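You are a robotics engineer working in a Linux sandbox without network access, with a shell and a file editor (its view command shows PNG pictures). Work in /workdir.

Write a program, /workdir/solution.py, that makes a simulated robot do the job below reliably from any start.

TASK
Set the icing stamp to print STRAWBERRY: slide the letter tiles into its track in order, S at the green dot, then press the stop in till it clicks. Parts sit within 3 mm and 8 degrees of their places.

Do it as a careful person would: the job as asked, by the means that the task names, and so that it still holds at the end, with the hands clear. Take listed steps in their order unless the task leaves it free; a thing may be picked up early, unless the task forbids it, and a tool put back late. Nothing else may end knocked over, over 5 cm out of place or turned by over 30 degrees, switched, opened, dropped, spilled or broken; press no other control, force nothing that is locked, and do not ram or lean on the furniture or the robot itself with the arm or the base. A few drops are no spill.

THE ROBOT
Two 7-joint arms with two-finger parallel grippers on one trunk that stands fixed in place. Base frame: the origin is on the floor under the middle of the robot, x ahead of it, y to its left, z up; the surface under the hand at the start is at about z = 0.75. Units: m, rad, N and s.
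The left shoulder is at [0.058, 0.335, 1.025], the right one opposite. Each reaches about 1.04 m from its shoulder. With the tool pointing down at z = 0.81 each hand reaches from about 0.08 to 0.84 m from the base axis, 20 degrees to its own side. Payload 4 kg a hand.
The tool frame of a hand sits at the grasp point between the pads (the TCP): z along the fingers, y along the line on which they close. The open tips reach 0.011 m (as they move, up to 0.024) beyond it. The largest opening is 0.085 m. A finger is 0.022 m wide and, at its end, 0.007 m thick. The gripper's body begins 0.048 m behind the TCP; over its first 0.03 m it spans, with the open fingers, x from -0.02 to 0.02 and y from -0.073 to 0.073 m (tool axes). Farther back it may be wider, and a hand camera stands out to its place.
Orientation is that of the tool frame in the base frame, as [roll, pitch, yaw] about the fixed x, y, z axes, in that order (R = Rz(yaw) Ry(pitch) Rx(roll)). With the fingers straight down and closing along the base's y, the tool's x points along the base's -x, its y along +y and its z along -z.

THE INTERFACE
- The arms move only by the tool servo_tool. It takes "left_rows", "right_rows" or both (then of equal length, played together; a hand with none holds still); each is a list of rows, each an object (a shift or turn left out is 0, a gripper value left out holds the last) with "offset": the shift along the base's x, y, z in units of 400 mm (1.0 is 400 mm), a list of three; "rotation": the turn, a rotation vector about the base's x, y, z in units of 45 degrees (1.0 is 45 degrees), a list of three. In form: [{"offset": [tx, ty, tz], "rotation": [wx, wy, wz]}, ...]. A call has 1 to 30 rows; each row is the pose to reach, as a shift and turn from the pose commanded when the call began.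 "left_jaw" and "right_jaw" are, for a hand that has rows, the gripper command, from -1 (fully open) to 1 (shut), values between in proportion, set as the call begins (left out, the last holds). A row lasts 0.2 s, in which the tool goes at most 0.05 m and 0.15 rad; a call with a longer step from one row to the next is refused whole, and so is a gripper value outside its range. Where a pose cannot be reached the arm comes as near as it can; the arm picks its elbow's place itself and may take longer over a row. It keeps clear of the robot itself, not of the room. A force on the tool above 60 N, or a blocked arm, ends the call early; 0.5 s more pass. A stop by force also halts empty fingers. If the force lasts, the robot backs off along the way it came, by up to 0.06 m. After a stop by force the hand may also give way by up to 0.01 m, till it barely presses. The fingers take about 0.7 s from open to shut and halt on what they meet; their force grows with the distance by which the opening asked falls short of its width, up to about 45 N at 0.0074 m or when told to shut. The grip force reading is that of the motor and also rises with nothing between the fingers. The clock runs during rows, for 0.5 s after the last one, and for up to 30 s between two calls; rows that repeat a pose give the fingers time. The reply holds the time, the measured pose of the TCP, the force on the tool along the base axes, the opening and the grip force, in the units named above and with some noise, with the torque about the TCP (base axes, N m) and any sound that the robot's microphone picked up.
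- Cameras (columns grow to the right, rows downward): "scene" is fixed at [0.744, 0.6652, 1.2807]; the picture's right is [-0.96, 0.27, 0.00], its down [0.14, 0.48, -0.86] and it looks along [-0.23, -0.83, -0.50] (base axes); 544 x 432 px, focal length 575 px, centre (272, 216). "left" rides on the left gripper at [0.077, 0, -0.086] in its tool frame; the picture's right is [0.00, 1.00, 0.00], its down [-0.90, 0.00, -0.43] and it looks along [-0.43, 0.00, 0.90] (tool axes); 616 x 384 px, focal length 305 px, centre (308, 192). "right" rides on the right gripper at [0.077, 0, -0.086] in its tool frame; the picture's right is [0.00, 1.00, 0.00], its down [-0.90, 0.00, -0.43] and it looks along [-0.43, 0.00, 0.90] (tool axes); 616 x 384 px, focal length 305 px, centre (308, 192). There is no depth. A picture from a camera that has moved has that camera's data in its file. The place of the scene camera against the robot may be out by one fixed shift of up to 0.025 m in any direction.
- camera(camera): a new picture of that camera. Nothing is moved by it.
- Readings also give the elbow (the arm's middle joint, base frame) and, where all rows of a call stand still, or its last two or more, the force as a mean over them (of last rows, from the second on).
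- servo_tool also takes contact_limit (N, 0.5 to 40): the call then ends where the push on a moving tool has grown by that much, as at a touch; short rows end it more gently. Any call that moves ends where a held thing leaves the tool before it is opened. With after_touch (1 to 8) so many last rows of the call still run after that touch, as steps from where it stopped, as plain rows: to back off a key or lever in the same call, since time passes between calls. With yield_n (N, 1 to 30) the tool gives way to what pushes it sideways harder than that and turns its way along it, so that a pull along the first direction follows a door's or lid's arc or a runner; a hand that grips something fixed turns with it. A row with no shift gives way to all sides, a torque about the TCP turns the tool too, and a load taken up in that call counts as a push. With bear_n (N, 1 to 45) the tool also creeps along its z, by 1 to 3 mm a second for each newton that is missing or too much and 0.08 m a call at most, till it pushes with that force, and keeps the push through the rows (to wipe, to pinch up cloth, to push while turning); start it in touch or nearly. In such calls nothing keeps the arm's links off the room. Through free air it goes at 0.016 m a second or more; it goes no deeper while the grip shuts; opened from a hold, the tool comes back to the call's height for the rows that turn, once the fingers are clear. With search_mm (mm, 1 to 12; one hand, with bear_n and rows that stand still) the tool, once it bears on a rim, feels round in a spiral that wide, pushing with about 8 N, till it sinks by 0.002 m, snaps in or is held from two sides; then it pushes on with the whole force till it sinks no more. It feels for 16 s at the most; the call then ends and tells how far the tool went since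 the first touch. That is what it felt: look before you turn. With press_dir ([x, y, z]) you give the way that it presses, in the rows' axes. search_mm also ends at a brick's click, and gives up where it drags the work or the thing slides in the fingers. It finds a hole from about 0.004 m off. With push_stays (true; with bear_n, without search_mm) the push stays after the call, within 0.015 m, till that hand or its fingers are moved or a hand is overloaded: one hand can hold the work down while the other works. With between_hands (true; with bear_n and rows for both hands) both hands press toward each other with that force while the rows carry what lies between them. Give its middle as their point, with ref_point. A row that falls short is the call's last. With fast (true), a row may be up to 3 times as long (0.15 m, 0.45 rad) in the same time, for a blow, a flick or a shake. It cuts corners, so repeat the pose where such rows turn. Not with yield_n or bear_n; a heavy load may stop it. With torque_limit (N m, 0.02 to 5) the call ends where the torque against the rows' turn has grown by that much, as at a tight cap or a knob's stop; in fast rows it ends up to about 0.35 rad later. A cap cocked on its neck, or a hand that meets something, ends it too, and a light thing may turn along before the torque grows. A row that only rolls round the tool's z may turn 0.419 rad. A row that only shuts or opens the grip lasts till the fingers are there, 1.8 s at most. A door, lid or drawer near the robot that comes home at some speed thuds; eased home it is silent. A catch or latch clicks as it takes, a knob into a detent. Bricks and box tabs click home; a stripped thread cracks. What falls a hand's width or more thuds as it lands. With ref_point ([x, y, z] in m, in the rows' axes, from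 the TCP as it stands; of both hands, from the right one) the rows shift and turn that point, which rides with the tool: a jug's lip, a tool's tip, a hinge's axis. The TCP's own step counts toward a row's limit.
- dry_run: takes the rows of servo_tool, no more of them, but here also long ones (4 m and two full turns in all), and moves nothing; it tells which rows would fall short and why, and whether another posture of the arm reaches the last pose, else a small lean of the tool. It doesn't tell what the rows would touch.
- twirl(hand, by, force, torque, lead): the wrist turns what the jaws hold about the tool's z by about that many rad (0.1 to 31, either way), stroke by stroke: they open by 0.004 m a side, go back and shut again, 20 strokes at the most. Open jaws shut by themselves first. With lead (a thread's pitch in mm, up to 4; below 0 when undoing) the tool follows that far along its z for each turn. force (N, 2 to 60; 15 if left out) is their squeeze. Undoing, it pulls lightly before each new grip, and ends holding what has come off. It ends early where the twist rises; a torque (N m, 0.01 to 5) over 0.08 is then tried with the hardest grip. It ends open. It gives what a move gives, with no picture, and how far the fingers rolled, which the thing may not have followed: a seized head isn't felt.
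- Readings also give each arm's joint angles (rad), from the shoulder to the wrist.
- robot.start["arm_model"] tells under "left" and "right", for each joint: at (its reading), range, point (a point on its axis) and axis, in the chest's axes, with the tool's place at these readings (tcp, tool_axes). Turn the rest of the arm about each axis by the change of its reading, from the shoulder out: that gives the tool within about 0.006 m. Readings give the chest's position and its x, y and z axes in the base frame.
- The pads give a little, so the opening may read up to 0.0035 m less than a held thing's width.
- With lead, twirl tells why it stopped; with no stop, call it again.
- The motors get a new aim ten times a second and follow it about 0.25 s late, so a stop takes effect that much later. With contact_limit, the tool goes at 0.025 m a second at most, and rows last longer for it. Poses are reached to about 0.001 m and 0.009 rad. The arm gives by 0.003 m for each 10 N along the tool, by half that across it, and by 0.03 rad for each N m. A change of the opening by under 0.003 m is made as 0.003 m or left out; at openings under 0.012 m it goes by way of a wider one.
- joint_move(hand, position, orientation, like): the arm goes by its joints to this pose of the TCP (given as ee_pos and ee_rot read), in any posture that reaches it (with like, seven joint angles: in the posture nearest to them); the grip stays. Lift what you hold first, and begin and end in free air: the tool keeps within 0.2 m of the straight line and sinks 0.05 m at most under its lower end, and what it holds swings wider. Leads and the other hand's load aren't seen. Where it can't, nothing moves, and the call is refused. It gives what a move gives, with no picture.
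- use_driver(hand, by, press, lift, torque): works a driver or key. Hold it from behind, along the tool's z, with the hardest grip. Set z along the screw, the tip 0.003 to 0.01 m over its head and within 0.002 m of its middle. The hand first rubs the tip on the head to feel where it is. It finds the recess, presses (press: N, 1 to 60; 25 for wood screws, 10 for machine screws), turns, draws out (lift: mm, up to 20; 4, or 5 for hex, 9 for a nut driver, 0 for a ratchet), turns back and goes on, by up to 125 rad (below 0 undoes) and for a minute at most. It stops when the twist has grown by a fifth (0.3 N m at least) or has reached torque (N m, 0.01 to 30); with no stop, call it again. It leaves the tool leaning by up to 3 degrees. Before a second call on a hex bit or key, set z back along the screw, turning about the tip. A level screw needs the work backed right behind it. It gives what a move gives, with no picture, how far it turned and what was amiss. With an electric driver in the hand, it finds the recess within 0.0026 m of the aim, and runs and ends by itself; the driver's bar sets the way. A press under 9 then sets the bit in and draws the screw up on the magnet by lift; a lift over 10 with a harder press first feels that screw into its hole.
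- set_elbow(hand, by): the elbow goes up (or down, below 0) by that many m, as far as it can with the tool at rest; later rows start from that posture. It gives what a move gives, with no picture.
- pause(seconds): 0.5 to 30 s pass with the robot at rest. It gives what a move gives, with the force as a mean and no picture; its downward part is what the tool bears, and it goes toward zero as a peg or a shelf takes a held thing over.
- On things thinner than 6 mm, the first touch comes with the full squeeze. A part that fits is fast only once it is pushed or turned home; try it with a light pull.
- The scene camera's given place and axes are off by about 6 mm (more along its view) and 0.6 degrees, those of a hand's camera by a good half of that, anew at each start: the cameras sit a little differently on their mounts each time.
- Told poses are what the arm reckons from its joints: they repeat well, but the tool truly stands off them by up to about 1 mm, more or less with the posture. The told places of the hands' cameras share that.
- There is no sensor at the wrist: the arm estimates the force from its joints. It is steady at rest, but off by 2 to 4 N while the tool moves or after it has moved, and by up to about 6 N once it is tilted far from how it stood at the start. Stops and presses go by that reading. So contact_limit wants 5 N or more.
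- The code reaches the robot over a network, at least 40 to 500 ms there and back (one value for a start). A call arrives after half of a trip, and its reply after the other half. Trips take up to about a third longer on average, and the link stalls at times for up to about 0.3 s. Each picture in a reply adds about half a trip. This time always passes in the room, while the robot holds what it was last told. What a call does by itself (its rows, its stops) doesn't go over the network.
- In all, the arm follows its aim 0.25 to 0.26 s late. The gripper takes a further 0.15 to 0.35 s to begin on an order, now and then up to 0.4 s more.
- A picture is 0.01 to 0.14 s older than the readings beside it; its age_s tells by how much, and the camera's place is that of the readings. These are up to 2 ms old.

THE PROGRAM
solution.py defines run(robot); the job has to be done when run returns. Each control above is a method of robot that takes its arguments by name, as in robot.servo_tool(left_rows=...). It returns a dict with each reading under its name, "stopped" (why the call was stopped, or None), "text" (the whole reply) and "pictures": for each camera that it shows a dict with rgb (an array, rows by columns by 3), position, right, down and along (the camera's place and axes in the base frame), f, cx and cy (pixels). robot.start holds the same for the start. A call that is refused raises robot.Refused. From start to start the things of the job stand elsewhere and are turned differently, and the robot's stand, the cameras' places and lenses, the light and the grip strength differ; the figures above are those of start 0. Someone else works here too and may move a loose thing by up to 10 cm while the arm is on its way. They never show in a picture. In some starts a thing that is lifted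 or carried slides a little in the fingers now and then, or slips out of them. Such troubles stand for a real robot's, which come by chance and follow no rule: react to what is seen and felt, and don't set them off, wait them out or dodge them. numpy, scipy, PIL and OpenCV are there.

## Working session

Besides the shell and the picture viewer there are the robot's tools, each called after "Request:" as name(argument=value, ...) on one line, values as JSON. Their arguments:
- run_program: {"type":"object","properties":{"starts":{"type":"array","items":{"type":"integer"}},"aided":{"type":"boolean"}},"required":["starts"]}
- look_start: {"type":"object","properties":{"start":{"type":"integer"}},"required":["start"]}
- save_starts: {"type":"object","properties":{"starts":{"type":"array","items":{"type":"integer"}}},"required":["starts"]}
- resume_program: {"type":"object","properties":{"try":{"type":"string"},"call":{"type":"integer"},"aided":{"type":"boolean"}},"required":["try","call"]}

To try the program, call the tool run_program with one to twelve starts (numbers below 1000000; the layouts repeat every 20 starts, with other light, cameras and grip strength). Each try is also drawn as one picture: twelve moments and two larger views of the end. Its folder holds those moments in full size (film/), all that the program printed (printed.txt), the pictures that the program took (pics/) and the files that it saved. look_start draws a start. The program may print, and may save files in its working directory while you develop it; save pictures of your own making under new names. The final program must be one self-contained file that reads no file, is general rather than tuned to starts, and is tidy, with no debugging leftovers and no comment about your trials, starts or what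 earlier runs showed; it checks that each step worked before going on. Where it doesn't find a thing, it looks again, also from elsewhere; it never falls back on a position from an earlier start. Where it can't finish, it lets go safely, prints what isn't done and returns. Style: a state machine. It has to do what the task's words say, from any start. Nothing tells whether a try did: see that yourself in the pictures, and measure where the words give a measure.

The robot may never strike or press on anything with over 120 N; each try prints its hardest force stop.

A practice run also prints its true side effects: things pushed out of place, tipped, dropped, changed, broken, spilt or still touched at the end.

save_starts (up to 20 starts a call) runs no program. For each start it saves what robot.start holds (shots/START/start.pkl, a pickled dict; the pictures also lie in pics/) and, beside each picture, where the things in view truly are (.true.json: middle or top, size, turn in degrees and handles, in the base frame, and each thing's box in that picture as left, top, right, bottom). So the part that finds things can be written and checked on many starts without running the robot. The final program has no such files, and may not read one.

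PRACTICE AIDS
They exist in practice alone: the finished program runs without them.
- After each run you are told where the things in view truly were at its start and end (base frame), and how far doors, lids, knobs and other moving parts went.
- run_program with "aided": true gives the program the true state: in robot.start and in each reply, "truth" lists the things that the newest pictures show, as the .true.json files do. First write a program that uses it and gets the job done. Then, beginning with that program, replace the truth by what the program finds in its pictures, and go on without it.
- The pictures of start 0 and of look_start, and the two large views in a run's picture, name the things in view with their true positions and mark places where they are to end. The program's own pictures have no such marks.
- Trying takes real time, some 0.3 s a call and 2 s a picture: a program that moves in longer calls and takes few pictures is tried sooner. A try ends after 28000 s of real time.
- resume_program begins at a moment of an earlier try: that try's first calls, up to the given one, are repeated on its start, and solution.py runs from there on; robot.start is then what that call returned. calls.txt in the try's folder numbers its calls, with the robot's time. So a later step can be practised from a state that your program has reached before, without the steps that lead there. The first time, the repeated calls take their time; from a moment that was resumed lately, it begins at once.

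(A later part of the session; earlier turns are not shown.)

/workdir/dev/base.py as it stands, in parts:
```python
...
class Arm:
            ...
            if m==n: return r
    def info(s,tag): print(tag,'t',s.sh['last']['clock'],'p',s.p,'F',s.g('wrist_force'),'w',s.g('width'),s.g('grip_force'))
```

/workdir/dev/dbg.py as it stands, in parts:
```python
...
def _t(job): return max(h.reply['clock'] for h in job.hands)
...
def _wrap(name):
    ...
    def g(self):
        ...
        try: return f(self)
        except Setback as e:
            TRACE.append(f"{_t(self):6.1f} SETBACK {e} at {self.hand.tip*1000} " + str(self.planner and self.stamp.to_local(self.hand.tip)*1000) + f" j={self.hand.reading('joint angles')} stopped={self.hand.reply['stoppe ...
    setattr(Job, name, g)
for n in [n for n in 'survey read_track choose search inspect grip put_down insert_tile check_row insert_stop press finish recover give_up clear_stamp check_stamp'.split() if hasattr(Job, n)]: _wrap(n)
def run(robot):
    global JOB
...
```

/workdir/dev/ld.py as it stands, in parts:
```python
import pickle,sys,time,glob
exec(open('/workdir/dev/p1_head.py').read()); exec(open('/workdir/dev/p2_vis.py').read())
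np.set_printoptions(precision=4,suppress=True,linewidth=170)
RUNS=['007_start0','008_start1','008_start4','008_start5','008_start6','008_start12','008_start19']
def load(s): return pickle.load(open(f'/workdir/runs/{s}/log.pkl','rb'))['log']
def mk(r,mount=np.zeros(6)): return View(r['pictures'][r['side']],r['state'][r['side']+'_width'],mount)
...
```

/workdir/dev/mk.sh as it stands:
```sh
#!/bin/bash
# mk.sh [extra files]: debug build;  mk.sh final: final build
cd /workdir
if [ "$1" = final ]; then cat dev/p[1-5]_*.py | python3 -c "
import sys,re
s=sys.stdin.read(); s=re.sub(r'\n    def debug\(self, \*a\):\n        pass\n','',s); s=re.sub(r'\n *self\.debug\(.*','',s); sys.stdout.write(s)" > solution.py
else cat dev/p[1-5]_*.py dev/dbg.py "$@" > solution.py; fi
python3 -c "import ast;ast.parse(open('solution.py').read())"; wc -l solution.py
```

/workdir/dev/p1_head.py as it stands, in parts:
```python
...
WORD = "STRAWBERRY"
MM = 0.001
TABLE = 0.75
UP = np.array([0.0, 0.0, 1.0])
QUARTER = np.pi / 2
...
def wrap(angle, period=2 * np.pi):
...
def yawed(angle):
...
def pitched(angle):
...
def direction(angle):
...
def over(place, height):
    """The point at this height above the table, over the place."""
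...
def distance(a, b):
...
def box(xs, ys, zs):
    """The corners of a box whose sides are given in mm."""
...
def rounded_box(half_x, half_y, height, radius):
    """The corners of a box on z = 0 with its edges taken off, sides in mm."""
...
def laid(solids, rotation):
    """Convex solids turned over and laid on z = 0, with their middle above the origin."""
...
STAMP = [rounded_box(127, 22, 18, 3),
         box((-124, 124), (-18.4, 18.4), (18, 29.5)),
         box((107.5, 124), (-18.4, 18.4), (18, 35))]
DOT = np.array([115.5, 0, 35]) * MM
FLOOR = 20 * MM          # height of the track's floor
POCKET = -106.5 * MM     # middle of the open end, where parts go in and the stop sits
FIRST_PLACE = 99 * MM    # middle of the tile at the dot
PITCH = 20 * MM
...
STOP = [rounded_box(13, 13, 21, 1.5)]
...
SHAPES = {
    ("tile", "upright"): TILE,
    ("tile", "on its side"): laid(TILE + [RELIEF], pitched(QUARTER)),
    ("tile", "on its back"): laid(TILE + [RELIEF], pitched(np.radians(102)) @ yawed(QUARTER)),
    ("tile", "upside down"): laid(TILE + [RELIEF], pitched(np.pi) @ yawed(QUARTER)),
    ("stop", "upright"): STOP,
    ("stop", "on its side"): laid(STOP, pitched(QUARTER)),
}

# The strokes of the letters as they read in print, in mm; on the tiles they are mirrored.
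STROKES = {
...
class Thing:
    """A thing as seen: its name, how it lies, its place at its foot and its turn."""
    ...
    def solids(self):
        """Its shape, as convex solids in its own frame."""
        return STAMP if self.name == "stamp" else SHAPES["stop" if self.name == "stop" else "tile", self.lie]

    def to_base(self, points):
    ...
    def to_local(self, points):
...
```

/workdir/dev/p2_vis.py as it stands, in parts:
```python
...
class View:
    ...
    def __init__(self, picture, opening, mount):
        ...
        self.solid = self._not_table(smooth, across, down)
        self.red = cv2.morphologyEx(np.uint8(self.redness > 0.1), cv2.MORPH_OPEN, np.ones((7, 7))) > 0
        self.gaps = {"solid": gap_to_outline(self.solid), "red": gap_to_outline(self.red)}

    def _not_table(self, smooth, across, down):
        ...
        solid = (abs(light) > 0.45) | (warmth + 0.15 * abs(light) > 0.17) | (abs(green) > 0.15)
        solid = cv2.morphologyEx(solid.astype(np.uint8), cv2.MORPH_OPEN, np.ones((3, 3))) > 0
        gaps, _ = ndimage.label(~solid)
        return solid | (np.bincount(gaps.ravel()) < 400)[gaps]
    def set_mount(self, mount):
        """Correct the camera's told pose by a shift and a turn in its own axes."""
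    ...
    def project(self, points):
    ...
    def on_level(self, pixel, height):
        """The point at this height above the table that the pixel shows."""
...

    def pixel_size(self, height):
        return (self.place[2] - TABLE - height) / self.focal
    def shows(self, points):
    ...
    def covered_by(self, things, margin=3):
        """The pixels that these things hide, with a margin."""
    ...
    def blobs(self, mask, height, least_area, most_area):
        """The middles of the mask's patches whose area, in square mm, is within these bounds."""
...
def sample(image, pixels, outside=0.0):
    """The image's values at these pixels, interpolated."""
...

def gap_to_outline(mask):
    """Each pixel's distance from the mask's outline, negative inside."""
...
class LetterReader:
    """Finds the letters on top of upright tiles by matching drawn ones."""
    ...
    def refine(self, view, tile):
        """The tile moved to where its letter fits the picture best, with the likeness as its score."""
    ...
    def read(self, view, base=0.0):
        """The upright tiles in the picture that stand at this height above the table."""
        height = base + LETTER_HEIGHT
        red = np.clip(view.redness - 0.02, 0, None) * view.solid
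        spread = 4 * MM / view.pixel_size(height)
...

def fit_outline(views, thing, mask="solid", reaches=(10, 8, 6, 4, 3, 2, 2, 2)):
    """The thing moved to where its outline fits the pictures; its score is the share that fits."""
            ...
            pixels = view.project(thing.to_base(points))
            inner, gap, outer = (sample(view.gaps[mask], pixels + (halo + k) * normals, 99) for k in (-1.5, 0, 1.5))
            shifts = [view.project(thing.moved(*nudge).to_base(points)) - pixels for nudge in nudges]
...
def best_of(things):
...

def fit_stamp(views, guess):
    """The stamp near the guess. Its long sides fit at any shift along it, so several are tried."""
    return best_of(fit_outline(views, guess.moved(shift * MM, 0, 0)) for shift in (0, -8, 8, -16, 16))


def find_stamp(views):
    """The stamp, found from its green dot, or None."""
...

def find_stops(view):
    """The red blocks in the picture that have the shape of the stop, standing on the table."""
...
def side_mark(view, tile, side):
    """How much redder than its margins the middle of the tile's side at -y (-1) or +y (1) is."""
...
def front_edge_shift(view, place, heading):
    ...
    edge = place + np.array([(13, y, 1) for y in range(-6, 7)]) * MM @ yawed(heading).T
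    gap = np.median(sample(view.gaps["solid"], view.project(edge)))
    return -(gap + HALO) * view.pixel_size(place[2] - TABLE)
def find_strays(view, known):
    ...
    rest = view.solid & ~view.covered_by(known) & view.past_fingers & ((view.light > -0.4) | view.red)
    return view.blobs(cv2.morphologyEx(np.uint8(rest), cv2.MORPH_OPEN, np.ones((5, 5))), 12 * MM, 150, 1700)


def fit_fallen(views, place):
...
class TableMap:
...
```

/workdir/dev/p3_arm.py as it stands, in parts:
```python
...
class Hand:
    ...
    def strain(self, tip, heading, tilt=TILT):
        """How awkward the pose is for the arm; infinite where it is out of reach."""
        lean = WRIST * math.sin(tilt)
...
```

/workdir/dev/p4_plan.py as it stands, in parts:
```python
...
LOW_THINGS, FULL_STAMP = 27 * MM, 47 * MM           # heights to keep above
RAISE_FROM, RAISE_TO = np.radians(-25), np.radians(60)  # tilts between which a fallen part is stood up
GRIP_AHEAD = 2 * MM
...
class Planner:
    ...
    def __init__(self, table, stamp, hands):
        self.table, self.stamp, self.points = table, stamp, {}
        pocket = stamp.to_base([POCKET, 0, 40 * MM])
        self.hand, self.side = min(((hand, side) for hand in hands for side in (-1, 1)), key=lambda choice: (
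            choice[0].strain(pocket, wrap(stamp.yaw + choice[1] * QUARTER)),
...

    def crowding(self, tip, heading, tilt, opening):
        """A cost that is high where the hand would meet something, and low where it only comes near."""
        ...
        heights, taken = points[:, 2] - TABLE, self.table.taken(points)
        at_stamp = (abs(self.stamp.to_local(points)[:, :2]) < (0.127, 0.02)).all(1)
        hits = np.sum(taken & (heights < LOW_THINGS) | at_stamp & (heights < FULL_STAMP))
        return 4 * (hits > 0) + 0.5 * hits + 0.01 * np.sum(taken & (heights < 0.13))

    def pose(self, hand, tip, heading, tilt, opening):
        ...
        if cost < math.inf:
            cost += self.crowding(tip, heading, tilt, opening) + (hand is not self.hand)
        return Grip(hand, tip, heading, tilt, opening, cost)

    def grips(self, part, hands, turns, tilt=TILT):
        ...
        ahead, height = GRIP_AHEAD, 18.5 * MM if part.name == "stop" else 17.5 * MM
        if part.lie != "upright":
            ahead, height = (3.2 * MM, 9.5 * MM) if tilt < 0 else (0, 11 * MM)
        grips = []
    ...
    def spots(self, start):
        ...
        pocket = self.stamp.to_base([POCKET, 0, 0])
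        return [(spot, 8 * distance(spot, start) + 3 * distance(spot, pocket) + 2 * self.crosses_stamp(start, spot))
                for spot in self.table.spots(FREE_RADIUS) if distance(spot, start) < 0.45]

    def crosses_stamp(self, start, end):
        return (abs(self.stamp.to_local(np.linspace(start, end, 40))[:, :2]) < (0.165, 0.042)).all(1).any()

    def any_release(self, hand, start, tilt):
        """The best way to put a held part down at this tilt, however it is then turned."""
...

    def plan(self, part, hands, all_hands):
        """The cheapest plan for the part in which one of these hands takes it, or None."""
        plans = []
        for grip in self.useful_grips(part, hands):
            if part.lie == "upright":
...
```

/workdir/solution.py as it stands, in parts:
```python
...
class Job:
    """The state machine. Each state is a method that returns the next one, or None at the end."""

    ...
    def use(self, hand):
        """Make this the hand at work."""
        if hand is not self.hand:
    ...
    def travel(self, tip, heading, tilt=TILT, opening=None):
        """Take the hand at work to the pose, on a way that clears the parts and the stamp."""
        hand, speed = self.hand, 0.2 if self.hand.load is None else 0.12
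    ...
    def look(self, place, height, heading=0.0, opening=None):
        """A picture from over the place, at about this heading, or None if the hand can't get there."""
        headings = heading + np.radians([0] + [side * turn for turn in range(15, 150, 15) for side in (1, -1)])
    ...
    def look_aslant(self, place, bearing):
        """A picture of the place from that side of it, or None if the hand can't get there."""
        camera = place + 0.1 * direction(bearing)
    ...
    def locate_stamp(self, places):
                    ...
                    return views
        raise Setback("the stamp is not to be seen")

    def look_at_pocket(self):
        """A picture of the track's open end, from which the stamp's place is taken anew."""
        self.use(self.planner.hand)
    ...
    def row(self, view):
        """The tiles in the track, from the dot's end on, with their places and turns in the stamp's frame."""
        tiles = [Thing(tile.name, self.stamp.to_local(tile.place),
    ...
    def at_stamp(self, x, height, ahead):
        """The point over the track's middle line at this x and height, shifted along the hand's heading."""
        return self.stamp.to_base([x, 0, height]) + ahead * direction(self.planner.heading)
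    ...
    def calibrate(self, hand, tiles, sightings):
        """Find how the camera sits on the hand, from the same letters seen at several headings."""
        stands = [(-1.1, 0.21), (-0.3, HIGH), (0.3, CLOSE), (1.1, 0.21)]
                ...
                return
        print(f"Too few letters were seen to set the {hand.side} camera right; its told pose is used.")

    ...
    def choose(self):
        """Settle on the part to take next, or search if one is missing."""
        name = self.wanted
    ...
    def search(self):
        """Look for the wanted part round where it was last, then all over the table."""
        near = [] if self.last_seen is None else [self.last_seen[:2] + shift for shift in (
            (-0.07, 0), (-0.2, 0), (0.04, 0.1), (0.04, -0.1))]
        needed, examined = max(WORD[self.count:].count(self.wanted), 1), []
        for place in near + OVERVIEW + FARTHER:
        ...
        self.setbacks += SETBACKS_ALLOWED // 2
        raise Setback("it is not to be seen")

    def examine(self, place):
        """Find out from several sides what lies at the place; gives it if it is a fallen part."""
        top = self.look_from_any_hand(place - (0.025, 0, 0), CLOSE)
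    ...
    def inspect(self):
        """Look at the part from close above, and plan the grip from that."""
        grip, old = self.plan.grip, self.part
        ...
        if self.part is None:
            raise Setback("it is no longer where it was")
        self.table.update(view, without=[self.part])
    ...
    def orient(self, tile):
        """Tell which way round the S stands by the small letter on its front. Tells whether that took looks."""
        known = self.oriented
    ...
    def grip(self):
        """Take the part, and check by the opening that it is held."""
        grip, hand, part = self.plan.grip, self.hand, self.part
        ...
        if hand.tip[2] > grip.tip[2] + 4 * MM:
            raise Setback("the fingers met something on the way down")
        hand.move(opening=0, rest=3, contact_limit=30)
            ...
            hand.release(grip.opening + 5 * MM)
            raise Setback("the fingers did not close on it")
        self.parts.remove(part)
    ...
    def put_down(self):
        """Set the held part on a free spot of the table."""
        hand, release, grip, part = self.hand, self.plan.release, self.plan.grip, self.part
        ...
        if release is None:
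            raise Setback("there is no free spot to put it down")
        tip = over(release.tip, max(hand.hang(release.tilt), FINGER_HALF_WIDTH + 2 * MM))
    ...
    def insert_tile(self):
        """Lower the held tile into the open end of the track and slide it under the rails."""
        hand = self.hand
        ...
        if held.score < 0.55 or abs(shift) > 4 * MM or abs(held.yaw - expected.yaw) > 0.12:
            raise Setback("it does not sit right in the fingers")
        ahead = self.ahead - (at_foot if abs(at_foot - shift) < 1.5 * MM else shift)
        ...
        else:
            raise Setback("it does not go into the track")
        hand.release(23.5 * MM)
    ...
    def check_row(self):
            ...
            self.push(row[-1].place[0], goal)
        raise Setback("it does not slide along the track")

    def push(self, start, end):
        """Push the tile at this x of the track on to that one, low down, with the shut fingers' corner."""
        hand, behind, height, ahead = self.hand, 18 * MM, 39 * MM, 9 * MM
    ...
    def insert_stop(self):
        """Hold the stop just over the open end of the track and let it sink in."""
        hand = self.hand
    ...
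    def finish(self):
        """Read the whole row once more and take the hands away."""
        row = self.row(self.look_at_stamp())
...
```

View /workdir/pics/z.png

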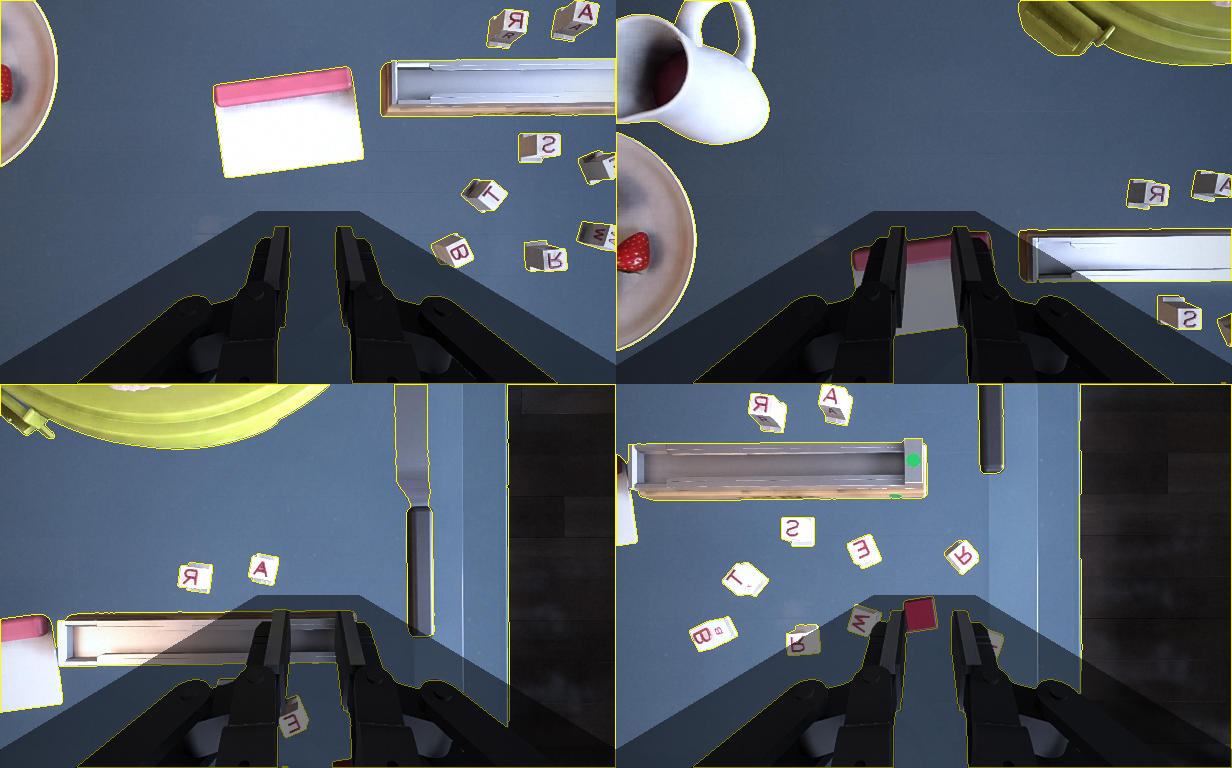

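```bash
cd /workdir; python3 - <<'E'
import re
def sub(s,old,new,cnt=1):
    assert s.count(old)>=1,old
    return s.replace(old,new,cnt)
# ---- head
s=open('dev/p1_head.py').read()
s=sub(s,'''    ("stop", "on its side"): laid(STOP, pitched(QUARTER)),
}
''','''    ("stop", "on its side"): laid(STOP, pitched(QUARTER)),
}
LUMP = [rounded_box(16, 16, 25, 8)]  # room for a part that is caught on something, however it lies
''')
s=sub(s,'''        return STAMP if self.name == "stamp" else SHAPES["stop" if self.name == "stop" else "tile", self.lie]
''','''        if self.name == "stamp":
            return STAMP
        return LUMP if self.lie == "caught" else SHAPES["stop" if self.name == "stop" else "tile", self.lie]
''')
open('dev/p1_head.py','w').write(s)
# ---- vision
s=open('dev/p2_vis.py').read()
s=sub(s,'''        self.red = cv2.morphologyEx(np.uint8(self.redness > 0.1), cv2.MORPH_OPEN, np.ones((7, 7))) > 0
        self.gaps = {"solid": gap_to_outline(self.solid), "red": gap_to_outline(self.red)}
''','''        self.red = opened(self.redness > 0.1, 9)
        self.gaps = gap_to_outline(self.solid)
''')
s=sub(s,'''        solid = cv2.morphologyEx(solid.astype(np.uint8), cv2.MORPH_OPEN, np.ones((3, 3))) > 0
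        gaps, _''','''        solid = opened(solid, 3)
        gaps, _''')
s=sub(s,'''def gap_to_outline(mask):''','''def opened(mask, size):
    """The mask without what is thinner than so many pixels."""
    return cv2.morphologyEx(np.uint8(mask), cv2.MORPH_OPEN, np.ones((size, size))) > 0


def gap_to_outline(mask):''')
s=sub(s,"red = np.clip(view.redness - 0.02, 0, None) * view.solid","red = np.clip(view.redness - 0.02, 0, None) * (view.solid & ~ndimage.binary_dilation(view.red, iterations=2))")
s=sub(s,'def fit_outline(views, thing, mask="solid", reaches','def fit_outline(views, thing, reaches')
s=sub(s,'view.gaps[mask]','view.gaps'); s=sub(s,'view.gaps["solid"]','view.gaps')
s=sub(s,'''def fit_stamp(views, guess):
    """The stamp near the guess. Its long sides fit at any shift along it, so several are tried."""
    return best_of(fit_outline(views, guess''','''def fit_stamp(view, guess):
    """The stamp near the guess. Its long sides fit at any shift along it, so several are tried."""
    return best_of(fit_outline([view], guess''')
a=s.index('def find_stamp('); b=s.index('def find_stops(')
s=s[:a]+'''def find_stamp(view):
    """The stamp, if the picture shows its green dot and half of its length."""
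    inner = np.array([(x, y, 25) for x in range(-115, 120, 10) for y in (-14, 14)]) * MM
    outer = inner * [1, 2.4, 0.5]
    found = []
    for dot in view.blobs((view.greenness > 0.15) & view.past_fingers, DOT[2], 15, 200):
        guesses = [Thing("stamp", dot - yawed(yaw) @ DOT, yaw) for yaw in np.radians(np.arange(0, 360, 2))]
        spots = np.array([guess.to_base(np.stack([inner, outer])) for guess in guesses])
        filled = ((2 * sample(view.solid, view.project(spots)) - 1) * view.shows(spots)).sum(2)
        found.append(fit_stamp(view, guesses[np.argmax(filled[:, 0] - filled[:, 1])]))
    return best_of(stamp for stamp in found if stamp.score > 0.6 and view.shows(stamp.to_base(inner)).mean() > 0.5)


'''+s[b:]
s=sub(s,'''    return view.blobs(cv2.morphologyEx(np.uint8(rest), cv2.MORPH_OPEN, np.ones((5, 5))), 12 * MM, 150, 1700)
''','''    return view.blobs(opened(rest, 5), 12 * MM, 150, 1700)


def find_changes(view, before, known):
    """Where an unknown thing of a part's size has come since an earlier picture from the same place."""
    change = cv2.GaussianBlur(np.log((view.rgb + 12) / (before.rgb + 12)), (0, 0), 1)
    change = abs(change - np.median(change[view.past_fingers], 0)).max(2)
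    new = (change > 0.1) & view.solid & view.past_fingers & ~view.covered_by(known)
    return view.blobs(opened(~opened(~opened(new, 2), 9), 7), 12 * MM, 150, 1700)
''')
open('dev/p2_vis.py','w').write(s)
# ---- planner
s=open('dev/p4_plan.py').read()
s=sub(s,"np.radians(-25), np.radians(60)","np.radians(-25), np.radians(48)")
s=sub(s,'''        self.table, self.stamp, self.points = table, stamp, {}
''','''        self.table, self.stamp, self.points = table, stamp, {}
        self.failed = []  # grips that have not worked
''')
s=sub(s,'''            cost += self.crowding(tip, heading, tilt, opening) + (hand is not self.hand)
''','''            cost += self.crowding(tip, heading, tilt, opening) + (hand is not self.hand)
            cost += 4 * sum(distance(tip, g.tip) < 6 * MM and abs(heading - g.heading) < 0.15 for g in self.failed)
''')
s=sub(s,'''        if part.lie != "upright":
            ahead, height = (3.2''','''        if part.lie == "caught":
            ahead, height = 0, 15 * MM
        elif part.lie != "upright":
            ahead, height = (3.2''')
s=sub(s,'''        return [(spot, 8 * distance(spot, start) + 3 * distance(spot, pocket) + 2 * self.crosses_stamp(start, spot))
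                for spot in self.table.spots(FREE_RADIUS) if distance(spot, start) < 0.45]
''','''        return [(spot, 8 * distance(spot, start) + 3 * distance(spot, pocket) + 2 * self.crosses_stamp(start, spot)
                 + 15 * max(distance(spot, self.stamp.place) - 0.24, 0))
                for spot in self.table.spots(FREE_RADIUS) if distance(spot, start) < 0.45]
''')
s=sub(s,'''    def plan(self, part, hands, all_hands):
        """The cheapest plan for the part in which one of these hands takes it, or None."""
        plans = []
''','''    def rescue(self, part, hands):
        """The plan that takes a caught part to the bare table, or None."""
        grips = self.grips(part, hands, np.radians(range(0, 360, 30)))
        grip = min(grips, key=lambda grip: grip.cost, default=None)
        release = grip and self.any_release(grip.hand, part.place, TILT)
        return release and Plan(grip, release)

    def plan(self, part, hands, all_hands):
        """The cheapest plan for the part in which one of these hands takes it, or None."""
        plans = []
''')
open('dev/p4_plan.py','w').write(s)
E
cat > dev/p5_job.py <<'E'

# ---------------------------------------------------------------- the job

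CLOSE, HIGH = 0.19, 0.28  # camera heights for a close look and for an overview
OVERVIEW = [(0.59, 0.18), (0.74, 0.2), (0.74, -0.1), (0.59, -0.14), (0.44, -0.14), (0.44, 0.16)]
FARTHER = [(x, y) for y in (0.4, 0.03, -0.33) for x in (0.3, 0.45, 0.6, 0.75)]
STEPS_ALLOWED = 120       # states gone through for one part
SEARCHES_ALLOWED = 3      # fruitless searches of the whole table for one part


def spelled(tiles):
    return "".join(tile.name for tile in tiles)


class Job:
    """The state machine. Each state is a method that returns the next one, or None at the end."""

    def __init__(self, robot):
        self.troubles = (Setback, robot.Refused, ValueError, cv2.error)
        self.hands = [Hand(robot, "left"), Hand(robot, "right")]
        self.hand = None          # the hand at work; the other one is parked
        self.reader, self.table = LetterReader(), TableMap()
        self.overview = []        # the first pictures, each with the place it was taken from
        self.planner = None
        self.parts = []           # the loose parts that are known
        self.part = None          # the part in work
        self.plan = None
        self.looked_with = set()  # the hands that have had a close look at it
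        self.ahead = 0.0          # how far the fingertips are ahead of its middle
        self.above = 0.0          # and above its foot
        self.oriented = None      # the S, where it was last known which way round it stands
        self.last_seen = None     # where to begin a search
        self.count = 0            # tiles in the track
        self.clicked = False
        self.steps = self.searches = 0

    def run(self):
        state = self.survey
        while state and self.steps < STEPS_ALLOWED and self.searches < SEARCHES_ALLOWED:
            self.steps += 1
            try:
                state = state()
            except self.troubles as trouble:
                print(f"Setback with the {self.wanted}: {trouble}")
                state = self.recover
        if state:
            self.give_up()

    @property
    def stamp(self):
        return self.planner.stamp

    @property
    def wanted(self):
        return WORD[self.count] if self.count < len(WORD) else "stop"

    def wanted_is_known(self):
        """Whether all the loose parts that could come next are accounted for."""
        return sum(part.name == self.wanted for part in self.parts) >= max(WORD[self.count:].count(self.wanted), 1)

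    # ---- moving and looking

    def use(self, hand):
        """Make this the hand at work."""
        if hand is not self.hand:
            next(other for other in self.hands if other is not hand).park()
            self.hand = hand

    def travel(self, tip, heading, tilt=TILT, opening=None):
        """Take the hand at work to the pose, on a way that clears the parts and the stamp."""
        hand, speed = self.hand, 0.2 if self.hand.load is None else 0.12
        over_stamp = hand.load is None or self.planner.crosses_stamp(hand.aim_tip, tip)
        level = FULL_STAMP + 6 * MM if over_stamp else LOW_THINGS + 10 * MM
        level += max(hand.hang(t) for t in np.linspace(hand.angles()[1], tilt, 5))
        hand.rise(level)
        goal = over(tip, max(tip[2] - TABLE, level))
        stops, tangled = hand.route(goal, heading, tilt)
        if tangled > 0.3 and hand.load is None:
            hand.park()
            stops, _ = hand.route(goal, heading, tilt)
        for place, angles in stops:
            hand.move(place, *angles, opening=opening, speed=speed)
        if tip[2] < goal[2] - MM:
            hand.move(tip, speed=speed / 2)

    def look(self, place, height, heading=0.0, opening=None):
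        """A picture from over the place, at about this heading, or None if the hand can't get there."""
        headings = heading + np.radians([0] + [side * turn for turn in range(15, 150, 15) for side in (1, -1)])
        for heading in headings:
            tip = tip_under_camera(place, height, heading)
            if self.hand.strain(tip, heading) < math.inf:
                self.travel(tip, heading, opening=opening)
                return self.hand.picture()
        return None

    def look_aslant(self, place, bearing):
        """A picture of the place from that side of it, or None if the hand can't get there."""
        camera = place + 0.1 * direction(bearing)
        headings = [wrap(bearing + np.radians(turn)) for turn in (105, 130, -105, -130)]
        heading = min(headings, key=lambda h: self.hand.strain(tip_under_camera(camera, CLOSE, h), h))
        view = self.look(camera, CLOSE, heading)
        return view if view and view.shows(place + box((-14, 14), (-14, 14), (0, 25))).all() else None

    def look_from_any_hand(self, place, height):
        headings = np.radians([0, -30, 30, -60, 60])
        for hand in sorted(self.hands, key=lambda hand: hand is not self.hand):
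            if any(hand.strain(tip_under_camera(place, height, h), h) < math.inf for h in headings):
                self.use(hand)
                return self.look(place, height, opening=0.02)
        return None

    def observe(self, view):
        """Bring the map and the list of loose parts up to date with a picture; gives the parts in it."""
        self.table.update(view)
        seen = [part for part in self.reader.read(view) + find_stops(view)
                if not self.planner.at_stamp(view.relevelled(over(part.place, 23 * MM), FLOOR + 23 * MM))]
        for part in list(self.parts):
            middle = over(part.place, 12 * MM)
            gone = view.shows(middle) and sample(view.solid, view.project(middle)) < 0.5
            if gone or any(distance(part.place, other.place) < 15 * MM for other in seen):
                self.parts.remove(part)
        self.parts += seen
        return seen

    def locate_stamp(self, places):
        """Look from these places till the stamp is found."""
        for place in places:
            if (view := self.look_from_any_hand(place, HIGH)) and (stamp := find_stamp(view)):
                self.planner = Planner(self.table, stamp, self.hands)
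                return
        self.searches += 1
        raise Setback("the stamp is not to be seen")

    def look_at_pocket(self):
        """A picture of the track's open end, from which the stamp's place is taken anew."""
        for _ in range(4):
            self.use(self.planner.hand)
            self.travel(self.track_point(POCKET, 63 * MM, -45 * MM), self.planner.heading)
            view = self.hand.picture()
            stamp = fit_stamp(view, self.stamp)
            inner, outer = (sample(view.solid, view.project(stamp.to_base(box((x,), range(-15, 16, 3), (16,))))).mean()
                            for x in (-124, -130))
            if stamp.score > 0.6 and inner > 0.8 and outer < 0.7:
                shift = distance(stamp.to_base([POCKET, 0, 0]), self.stamp.to_base([POCKET, 0, 0]))
                self.planner.stamp = stamp
                if shift < 8 * MM:
                    self.observe(view)
                    return view
            elif self.hand.load is None:
                middle = self.stamp.place[:2]
                self.locate_stamp([middle - (0.06, 0), middle - (0.15, 0), middle + (0.02, 0), *OVERVIEW, *FARTHER])
            else:
                break
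        raise Setback("the stamp is not where it was")

    def look_at_stamp(self):
        """A picture of the whole stamp, whose place is known."""
        view = self.look(self.track_point(-10 * MM, 0, -30 * MM), 0.22, self.planner.heading) or self.hand.picture()
        if (stamp := fit_stamp(view, self.stamp)).score > 0.6:
            self.planner.stamp = stamp
        return view

    def row(self, view):
        """The tiles in the track, from the dot's end on, with their places and turns in the stamp's frame."""
        tiles = [Thing(tile.name, self.stamp.to_local(tile.place),
                       wrap(tile.yaw - self.stamp.yaw, np.pi if tile.name == "S" else 2 * np.pi))
                 for tile in self.reader.read(view, FLOOR)]
        return sorted((tile for tile in tiles if abs(tile.place[1]) < 8 * MM and abs(tile.place[0]) < 0.12),
                      key=lambda tile: -tile.place[0])

    def newest_tile(self):
        """The wanted tile, if it stands in the track behind the ones before it."""
        for look in (self.look_at_pocket, self.look_at_stamp):
            row = self.row(look())[-3:]
            self.debug('row', [(t.name, (t.place[:2] / MM).round(1), round(np.degrees(t.yaw))) for t in row])
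            if spelled(row) == WORD[:self.count + 1][-3:]:
                return row[-1]
        return None

    def track_point(self, x, height, ahead):
        """The point over the track's middle line at this x and height, shifted along the hand's heading."""
        return self.stamp.to_base([x, 0, height]) + ahead * direction(self.planner.heading)

    # ---- states: finding things

    def survey(self):
        """Look over the table, set both cameras right on their mounts, and find the stamp and the parts."""
        left, right = self.hands
        self.use(left)
        self.overview = [(place, view) for place in OVERVIEW if (view := self.look(place, HIGH, opening=0.02))]
        views = [view for _, view in self.overview]
        sightings = [(view, tile) for view in views for tile in self.reader.read(view)]
        tiles = [tile for _, tile in sightings]
        self.calibrate(left, tiles, sightings)
        self.calibrate(right, tiles, [])
        for view in views:
            view.set_mount(left.mount)
        if stamp := best_of(filter(None, map(find_stamp, views))):
            self.planner = Planner(self.table, stamp, self.hands)
        else:
            self.locate_stamp(FARTHER + OVERVIEW)
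        for view in views:
            self.observe(view)
        self.look_at_pocket()
        return self.choose

    def calibrate(self, hand, tiles, sightings):
        """Find how the camera sits on the hand, from the same letters seen at several headings."""
        stands = [(-1.1, 0.21), (-0.3, HIGH), (0.3, CLOSE), (1.1, 0.21)]

        def drawback(tile):
            strains = [hand.strain(tip_under_camera(tile.place - 0.05 * direction(h), z, h), h) for h, z in stands]
            return np.minimum(strains, 3).sum() - 0.2 * sum(distance(tile.place, t.place) < 0.07 for t in tiles)

        self.use(hand)
        for tile in sorted(tiles, key=drawback)[:12:3]:
            for heading, height in stands:
                if view := self.look(tile.place - 0.05 * direction(heading), height, heading, opening=0.02):
                    sightings += [(view, seen) for seen in self.reader.read(view)]
            if (mount := fit_mount(sightings)) is not None:
                hand.mount = mount
                return
        print(f"Too few letters were seen to set the {hand.side} camera right; its told pose is used.")

    def choose(self):
        """Settle on the part to take next, or search if one is missing."""
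        if self.wanted_is_known():
            parts = [part for part in self.parts if part.name == self.wanted]
        else:
            parts = [part for part in self.parts if part.name == "tile" and self.wanted != "stop"]
        if not parts:
            return self.search
        plans = [(plan, part) for part in parts if (plan := self.planner.plan(part, self.hands, self.hands))]
        if not plans:
            self.parts = [part for part in self.parts if part not in parts]
            self.searches += 1
            raise Setback("it is out of reach")
        self.plan, self.part = min(plans, key=lambda pair: pair[0].cost)
        self.last_seen, self.looked_with = self.part.place, set()
        return self.inspect

    def search(self):
        """Look for the wanted part round where it was last, then all over the table."""
        shifts = [(-0.07, 0), (-0.2, 0), (0.04, 0.1), (0.04, -0.1)]
        near = [] if self.last_seen is None else [self.last_seen[:2] + shift for shift in shifts]
        examined = []
        for view in filter(None, (self.look_from_any_hand(place, HIGH) for place in near + OVERVIEW + FARTHER)):
            self.observe(view)
            for stray in find_strays(view, self.parts + [self.stamp]):
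                whole = view.shows(stray + box((-25, 25), (-25, 25), (0,))).all()
                new = all(distance(stray, other) > 15 * MM for other in examined)
                on_table = not self.planner.at_stamp(view.relevelled(stray, 35 * MM))
                if whole and new and on_table and not self.wanted_is_known():
                    examined.append(stray)
                    if (part := self.examine(stray)) and (part.name == "stop") == (self.wanted == "stop"):
                        return self.choose
            if self.wanted_is_known():
                return self.choose
        return self.compare

    def examine(self, place):
        """Find out from several sides what lies at the place; gives it if it is a fallen part."""
        top = self.look_from_any_hand(place - (0.025, 0, 0), CLOSE)
        if top is None:
            return None
        self.observe(top)
        place = min(find_strays(top, self.parts + [self.stamp]), key=lambda p: distance(p, place), default=None)
        if place is None or distance(place, top.place) > 0.06:
            return None
        views = [top] + [view for bearing in (-90, 180, 90) if (view := self.look_aslant(place, np.radians(bearing)))]
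        part = fit_fallen(views, place)
        self.debug('examined', part.name, part.lie, part.place / MM, np.degrees(part.yaw), part.score)
        if part.score < 0.5 or part.name == "tile" and part.lie == "upright":
            return None
        self.parts.append(part)
        return part

    def compare(self):
        """Take the first pictures again: a part that is caught on something else shows as a change."""
        self.look_at_pocket()
        known = [Thing(tile.name, self.stamp.to_base(tile.place), self.stamp.yaw + tile.yaw)
                 for tile in self.row(self.look_at_stamp())[:self.count]]
        self.use(self.hands[0])
        changes = []
        for place, before in self.overview:
            view = self.look(place, HIGH, opening=0.02)
            if view and np.linalg.norm(view.place - before.place) < 1.5 * MM:
                self.observe(view)
                changes += [(view, change) for change in find_changes(view, before, known + self.parts)]
        self.debug('changes', [(change / MM).round() for _, change in changes])
        if self.wanted_is_known():
            return self.choose
        self.searches += 1
        if not changes:
            raise Setback("it is not to be seen")
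        view, change = min(changes, key=lambda pair: distance(pair[0].place, pair[1]))
        on_stamp = view.relevelled(change, 36 * MM)
        return self.rescue(over(on_stamp, 24 * MM) if self.planner.at_stamp(on_stamp) else over(change, MM))

    def rescue(self, place):
        """The state that takes a part that is caught at this place to the bare table."""
        self.part = Thing("stop" if self.wanted == "stop" else "tile", place, self.stamp.yaw, lie="caught")
        self.plan = self.planner.rescue(self.part, self.hands)
        if self.plan is None:
            raise Setback("it is caught out of reach")
        self.use(self.plan.grip.hand)
        return self.grip

    # ---- states: taking a part

    def inspect(self):
        """Look at the part from close above, and plan the grip from that."""
        grip, old = self.plan.grip, self.part
        self.use(grip.hand)
        self.looked_with.add(grip.hand)
        view = self.look(old.place - 25 * MM * direction(grip.heading), CLOSE, grip.heading, grip.opening)
        seen = self.observe(view) if view else []
        if old in self.parts:
            self.parts.remove(old)
            if view and old.lie != "upright" and (part := fit_outline([view], old)).score > 0.5:
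                seen.append(part)
                self.parts.append(part)
        self.part = next((p for p in seen if p.name == old.name and distance(p.place, old.place) < 15 * MM), None)
        if self.part is None:
            return self.choose
        self.table.update(view, without=[self.part])
        looked_aside = self.part.name == "S" and self.orient(self.part)
        self.plan = self.planner.plan(self.part, self.hands, self.hands)
        if self.plan and self.plan.grip.hand is not self.hand and self.plan.grip.hand in self.looked_with:
            self.plan = self.planner.plan(self.part, [self.hand], self.hands)
        if self.plan is None:
            raise Setback("it is out of reach")
        return self.grip if self.plan.grip.hand is self.hand and not looked_aside else self.inspect

    def orient(self, tile):
        """Tell which way round the S stands by the small letter on its front. Tells whether that took looks."""
        known = self.oriented
        if known and distance(known.place, tile.place) < 6 * MM and abs(wrap(tile.yaw - known.yaw, np.pi)) < 0.3:
            tile.yaw = known.yaw + wrap(tile.yaw - known.yaw, np.pi)
            return False
        marks = {-1: 0.0, 1: 0.0}
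        for aside, side in ((a, s) for a in (0, 0.5, -0.5) for s in (-1, 1)):
            if view := self.look_aslant(tile.place, tile.yaw + side * QUARTER + aside):
                seen = self.reader.refine(view, tile)
                if seen.score < 0.6:
                    self.observe(view)
                    raise Setback("it is no longer where it was")
                marks[side] = max(marks[side], side_mark(view, seen, side))
            if side == 1 and abs(marks[1] - marks[-1]) > 0.01:
                break
        self.debug('marks', round(marks[-1], 4), round(marks[1], 4), str(marks))
        tile.yaw += np.pi * (marks[1] > marks[-1])
        self.oriented = tile
        return True

    def grip(self):
        """Take the part, and check by the opening that it is held."""
        grip, hand, part = self.plan.grip, self.hand, self.part
        start = FULL_STAMP + 10 * MM if self.planner.crosses_stamp(grip.tip, grip.tip) else LOW_THINGS + 15 * MM
        self.travel(over(grip.tip, start + part.place[2] - TABLE), grip.heading, grip.tilt, grip.opening)
        self.planner.failed.append(grip)
        hand.move(grip.tip, speed=0.025, contact_limit=8)
        if hand.tip[2] > grip.tip[2] + (16 * MM if part.lie == "caught" else 4 * MM):
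            raise Setback("the fingers met something on the way down")
        hand.move(opening=0, rest=3, contact_limit=30)
        self.debug('width', hand.reading('width') / MM, hand.tip / MM)
        if not 14 * MM < hand.reading("width") < 38 * MM:
            hand.release(grip.opening + 5 * MM)
            raise Setback("the fingers did not close on it")
        self.planner.failed.pop()
        self.parts = [other for other in self.parts if other is not part]
        self.oriented = None
        hand.load = (part.to_base(np.vstack(part.solids)) - hand.tip) @ hand.axes
        self.ahead = (hand.tip - part.place) @ direction(grip.heading)
        self.above = hand.tip[2] - part.place[2]
        if self.plan.release:
            return self.put_down
        return self.insert_stop if part.name == "stop" else self.insert_tile

    def put_down(self):
        """Set the held part on a free spot of the table."""
        hand, release, grip, part = self.hand, self.plan.release, self.plan.grip, self.part
        for _ in range(4):
            if release is None:
                break
            view = self.look(release.tip - 30 * MM * direction(release.heading), CLOSE, release.heading)
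            if view:
                self.observe(view)
            if not self.table.taken(release.tip + box(*[range(-24, 25, 6)] * 2, (0,))).any():
                break
            release = self.planner.any_release(hand, release.tip, release.tilt)
        if release is None:
            raise Setback("there is no free spot to put it down")
        tip = over(release.tip, max(hand.hang(release.tilt), FINGER_HALF_WIDTH + 2 * MM))
        self.travel(tip + 12 * MM * UP, release.heading, release.tilt)
        hand.move(tip + 0.3 * MM * UP, speed=0.02, contact_limit=6)
        self.debug('down', hand.tip / MM, tip / MM, hand.reading('wrist_force'), hand.reading('width') / MM)
        self.last_seen = hand.tip
        hand.release(hand.reading("width") + 14 * MM)
        hand.rise(FULL_STAMP + 10 * MM)
        if release.tilt == grip.tilt and part.lie != "caught":
            turn = release.heading - grip.heading
            place = over(tip + yawed(turn) @ (part.place - grip.tip), 0)
            self.parts.append(Thing(part.name, place, part.yaw + turn, lie=part.lie))
            self.oriented = self.parts[-1] if part.name == "S" else None
        return self.choose

    # ---- states: at the stamp

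    def insert_tile(self):
        """Lower the held tile into the open end of the track and slide it under the rails."""
        hand = self.hand
        view = self.look_at_pocket()
        heading = self.planner.heading
        expected = Thing(self.part.name, hand.tip - self.ahead * direction(heading) - self.above * UP, self.stamp.yaw)
        held = self.reader.refine(view, expected)
        shift = (held.place - expected.place) @ direction(heading)
        at_foot = front_edge_shift(view, expected.place, heading)
        self.debug('held', held.score, expected.to_local(held.place)[0] / MM, shift / MM, at_foot / MM, np.degrees(held.yaw - expected.yaw))
        if held.score < 0.55 or abs(shift) > 4 * MM or abs(held.yaw - expected.yaw) > 0.12:
            raise Setback("it does not sit right in the fingers")
        ahead = self.ahead - (at_foot if abs(at_foot - shift) < 1.5 * MM else shift)
        start, height = POCKET - MM, FLOOR + self.above + MM
        hand.move(self.track_point(start, height + 18 * MM, ahead), heading, speed=0.08)
        for ahead in ahead + np.array([0, 1.2, -1.2]) * MM:
            hand.move(self.track_point(start, height, ahead), speed=0.02, contact_limit=8)
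            self.debug('lowered', self.stamp.to_local(hand.tip) / MM, hand.reading('wrist_force'))
            if hand.tip[2] - TABLE < height + 5 * MM:
                break
            hand.rise(height + 14 * MM)
        else:
            raise Setback("it does not go into the track")
        hand.release(23.5 * MM)
        end = min(-68 * MM, FIRST_PLACE - self.count * PITCH - 15 * MM)
        hand.move(self.track_point(start, height, ahead + 2 * MM), speed=0.02, contact_limit=12)
        hand.move(self.track_point(end, height, ahead + 2 * MM), speed=0.025, contact_limit=12)
        self.debug('slid', self.stamp.to_local(hand.tip) / MM, hand.reading('wrist_force'))
        hand.move(hand.aim_tip - 1.5 * MM * direction(self.stamp.yaw), contact_limit=12)
        self.last_seen = hand.tip
        return self.check_row

    def check_row(self):
        """See that the wanted tile stands right and far enough along the track; push it on if it doesn't."""
        home = FIRST_PLACE - self.count * PITCH
        goal, slack = (home, 1.2 * MM) if self.count >= len(WORD) - 2 else (-70 * MM, 4 * MM)
        for _ in range(5):
            tile = self.newest_tile()
            if tile is None:
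                return self.choose
            if abs(tile.yaw) > np.radians(7.5):
                return self.rescue(self.stamp.to_base([*tile.place[:2], 24 * MM]))
            if tile.place[0] > goal - slack:
                self.count += 1
                self.steps = self.searches = 0
                return self.choose
            self.push(tile.place[0], goal)
        raise Setback("it does not slide along the track")

    def push(self, start, end):
        """Push the tile at this x of the track on to that one, low down, with the shut fingers' corner."""
        hand, behind, height, ahead = self.hand, 18 * MM, 39 * MM, 9 * MM
        roll = -self.planner.side * np.radians(18)
        self.travel(self.track_point(start - behind - 4 * MM, 60 * MM, ahead), self.planner.heading, opening=0)
        hand.move(roll=roll, rest=1)
        hand.move(self.track_point(start - behind - 4 * MM, height, ahead), roll=roll, speed=0.025, contact_limit=8)
        hand.move(self.track_point(end - behind + 0.5 * MM, height, ahead), roll=roll, speed=0.015, contact_limit=10)
        self.debug('pushed', self.stamp.to_local(hand.tip) / MM, hand.reading('wrist_force'))
        hand.move(hand.aim_tip - 4 * MM * direction(self.stamp.yaw), roll=roll, contact_limit=12)

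    def insert_stop(self):
        """Hold the stop just over the open end of the track and let it sink in."""
        hand = self.hand
        view = self.look_at_pocket()
        heading = self.planner.heading
        shift = front_edge_shift(view, hand.tip - self.ahead * direction(heading) - self.above * UP, heading)
        self.debug('held', shift / MM)
        ahead, height = self.ahead - shift * (abs(shift) < 3 * MM), 31 * MM + self.above
        hand.move(self.track_point(POCKET, height + 10 * MM, ahead), heading, speed=0.06)
        hand.move(self.track_point(POCKET, height, ahead), speed=0.015, contact_limit=8)
        self.debug('lowered', self.stamp.to_local(hand.tip) / MM, hand.reading('wrist_force'))
        hand.release(31 * MM)
        self.last_seen = hand.tip
        return self.press

    def press(self):
        """If the stop sits in the open end of the track, press it in, harder and harder, till it clicks."""
        hand = self.hand
        view = self.look_at_pocket()
        top = self.stamp.to_base(box(range(-114, -98, 3), range(-8, 9, 4), (42,)))
        if np.mean(sample(view.redness, view.project(top)) > 0.04) < 0.8:
            return self.choose
        spot = POCKET - 1.5 * MM
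        self.travel(self.track_point(spot, 62 * MM, 9 * MM), self.planner.heading, opening=0)
        hand.move(rest=2)
        hand.move(self.track_point(spot, 46 * MM, 9 * MM), speed=0.015, contact_limit=6)
        self.debug('touch', self.stamp.to_local(hand.tip) / MM, hand.reading('wrist_force'))
        for force in (20, 30, 38, 45, 45) if hand.tip[2] < TABLE + 50 * MM else ():
            hand.move(rest=12, bear_n=force, press_dir=[0, 0, -1])
            self.debug('press', force, self.stamp.to_local(hand.tip) / MM, hand.reading('wrist_force'), hand.heard_click())
            if hand.heard_click():
                self.clicked = True
                return self.finish
        print("The stop has not clicked; it is taken out again.")
        return self.rescue(self.stamp.to_base([POCKET, 0, 24 * MM]))

    # ---- states: ending, and going on after a setback

    def finish(self):
        """Read the whole row once more and take the hands away."""
        self.hand.rise(70 * MM)
        row = self.row(self.look_at_stamp())
        self.debug('row', [(t.name, (t.place[:2] / MM).round(1), round(np.degrees(t.yaw))) for t in row])
        self.hand.park()
        if spelled(row) == WORD:
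            print(f"Done: the track reads {WORD} from the green dot, and the stop has clicked.")
        else:
            print(f"The stop has clicked, but only {spelled(row)} of {WORD} can be read in the track.")

    def recover(self):
        """Get the hand free, and go on from what the stamp shows."""
        hand = self.hand
        if self.planner is None:
            return self.survey
        if self.clicked:
            return self.finish
        if hand.load is None:
            self.last_seen = hand.tip
        else:
            self.plan.release = self.planner.any_release(hand, hand.tip, TILT)
            self.put_down()
        return self.press if self.wanted == "stop" else self.check_row

    def give_up(self):
        """Set down what is held, take the hands away and tell what is left to do."""
        for hand in self.hands:
            try:
                if hand.load is not None:
                    hand.move(over(hand.tip, hand.hang(hand.angles()[1])), speed=0.02, contact_limit=6)
                    hand.release(hand.reading("width") + 14 * MM)
                hand.park()
            except self.troubles as trouble:
                print(f"The {hand.side} hand could not be taken away: {trouble}")
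        if self.clicked:
            print("The stop has clicked, but the row could not be checked once more.")
        else:
            print(f"Not done: the track holds {WORD[:self.count] or 'nothing'} of {WORD}, and the stop is not in.")

    def debug(self, *a):
        pass


def run(robot):
    Job(robot).run()
E
python3 - <<'E'
def sub(s,old,new,cnt=1):
    assert s.count(old)>=1,old
    return s.replace(old,new,cnt)
s=open('/workdir/dev/p2_vis.py').read()
s=sub(s,'''    def pixel_size(''','''    def relevelled(self, point, height):
        """The point at this height above the table that is seen in the same direction."""
        return self.on_level(self.project(point), height)

    def pixel_size(''')
open('/workdir/dev/p2_vis.py','w').write(s)
s=open('/workdir/dev/p4_plan.py').read()
s=sub(s,'''        at_stamp = (abs(self.stamp.to_local(points)[:, :2]) < (0.127, 0.02)).all(1)
        hits = np.sum(taken & (heights < LOW_THINGS) | at_stamp & (heights < FULL_STAMP))
''','''        hits = np.sum(taken & (heights < LOW_THINGS) | self.at_stamp(points) & (heights < FULL_STAMP))
''')
s=sub(s,'''    def crowding(''','''    def at_stamp(self, points, margin=0.0):
        """Which of the points lie over the stamp."""
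        return (abs(self.stamp.to_local(points)[..., :2]) - margin < (0.127, 0.019)).all(-1)

    def crosses_stamp(self, start, end):
        return self.at_stamp(np.linspace(start, end, 40), 27 * MM).any()

    def crowding(''')
s=sub(s,'''    def crosses_stamp(self, start, end):
        return (abs(self.stamp.to_local(np.linspace(start, end, 40))[:, :2]) < (0.165, 0.042)).all(1).any()

''','')
open('/workdir/dev/p4_plan.py','w').write(s)
s=open('/workdir/dev/dbg.py').read()
s=s.replace("clear_stamp check_stamp","compare")
s=s.replace("        except Setback as e:","        except Exception as e:\n            if not isinstance(e, Setback): TRACE.append(traceback.format_exc())")
s=s.replace("def run(robot):","""_pk = Hand.park
def _park(self):
    j = np.array(self.reading('joint angles')); _pk(self); TRACE.append(f"{_t(JOB):6.1f}   parked {self.side} from {j}")
Hand.park = _park
def run(robot):""")
open('/workdir/dev/dbg.py','w').write(s)
E
dev/mk.sh; cat > /tmp/v.py <<'E'
exec(open('/workdir/dev/ld.py').read())
for run in RUNS+['010_start12','010_start4']:
    log=load(run); V=[mk(r) for r in log[:6]]
    print(run,[(s.place[:2],round(np.degrees(s.yaw)),round(s.score,2)) for s in map(find_stamp,V) if s])
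log=load('010_start4'); r=log[-1]; v=mk(r,r['mount']); print([(t.name,round(t.score,2)) for t in sorted(LetterReader().read(v,FLOOR),key=lambda t:t.place[1])])
E
python3 /tmp/v.py
```

```text
1487 solution.py
007_start0 [(array([0.727, 0.088]), 262, 0.9), (array([0.7261, 0.0855]), 262, 0.96), (array([0.7251, 0.0844]), 262, 0.99), (array([0.7275, 0.0856]), 262, 0.96)]
008_start1 [(array([ 0.7503, -0.0804]), 266, 0.96), (array([ 0.7502, -0.0822]), 266, 0.94), (array([ 0.752 , -0.0647]), 266, 0.95), (array([ 0.7526, -0.0827]), 266, 0.97)]
008_start4 []
008_start5 [(array([ 0.7618, -0.0217]), 77, 0.91), (array([ 0.7629, -0.0209]), 77, 0.98)]
008_start6 [(array([ 0.7763, -0.0094]), 302, 0.99)]
008_start12 [(array([ 0.6856, -0.0117]), 271, 0.91), (array([ 0.6864, -0.0159]), 270, 0.98), (array([ 0.6827, -0.0102]), 270, 1.0), (array([ 0.6858, -0.0136]), 270, 0.97)]
008_start19 [(array([0.8056, 0.1363]), 89, 1.0)]
010_start12 [(array([ 0.6847, -0.0157]), 270, 0.9)]
010_start4 [(array([0.8177, 0.076 ]), 271, 0.98), (array([0.8178, 0.0759]), 271, 1.0)]
[('S', 0.97), ('T', 0.96), ('R', 0.96), ('A', 0.97), ('W', 0.97), ('B', 0.97), ('E', 0.97), ('R', 0.97), ('R', 0.97), ('Y', 0.97)]
```

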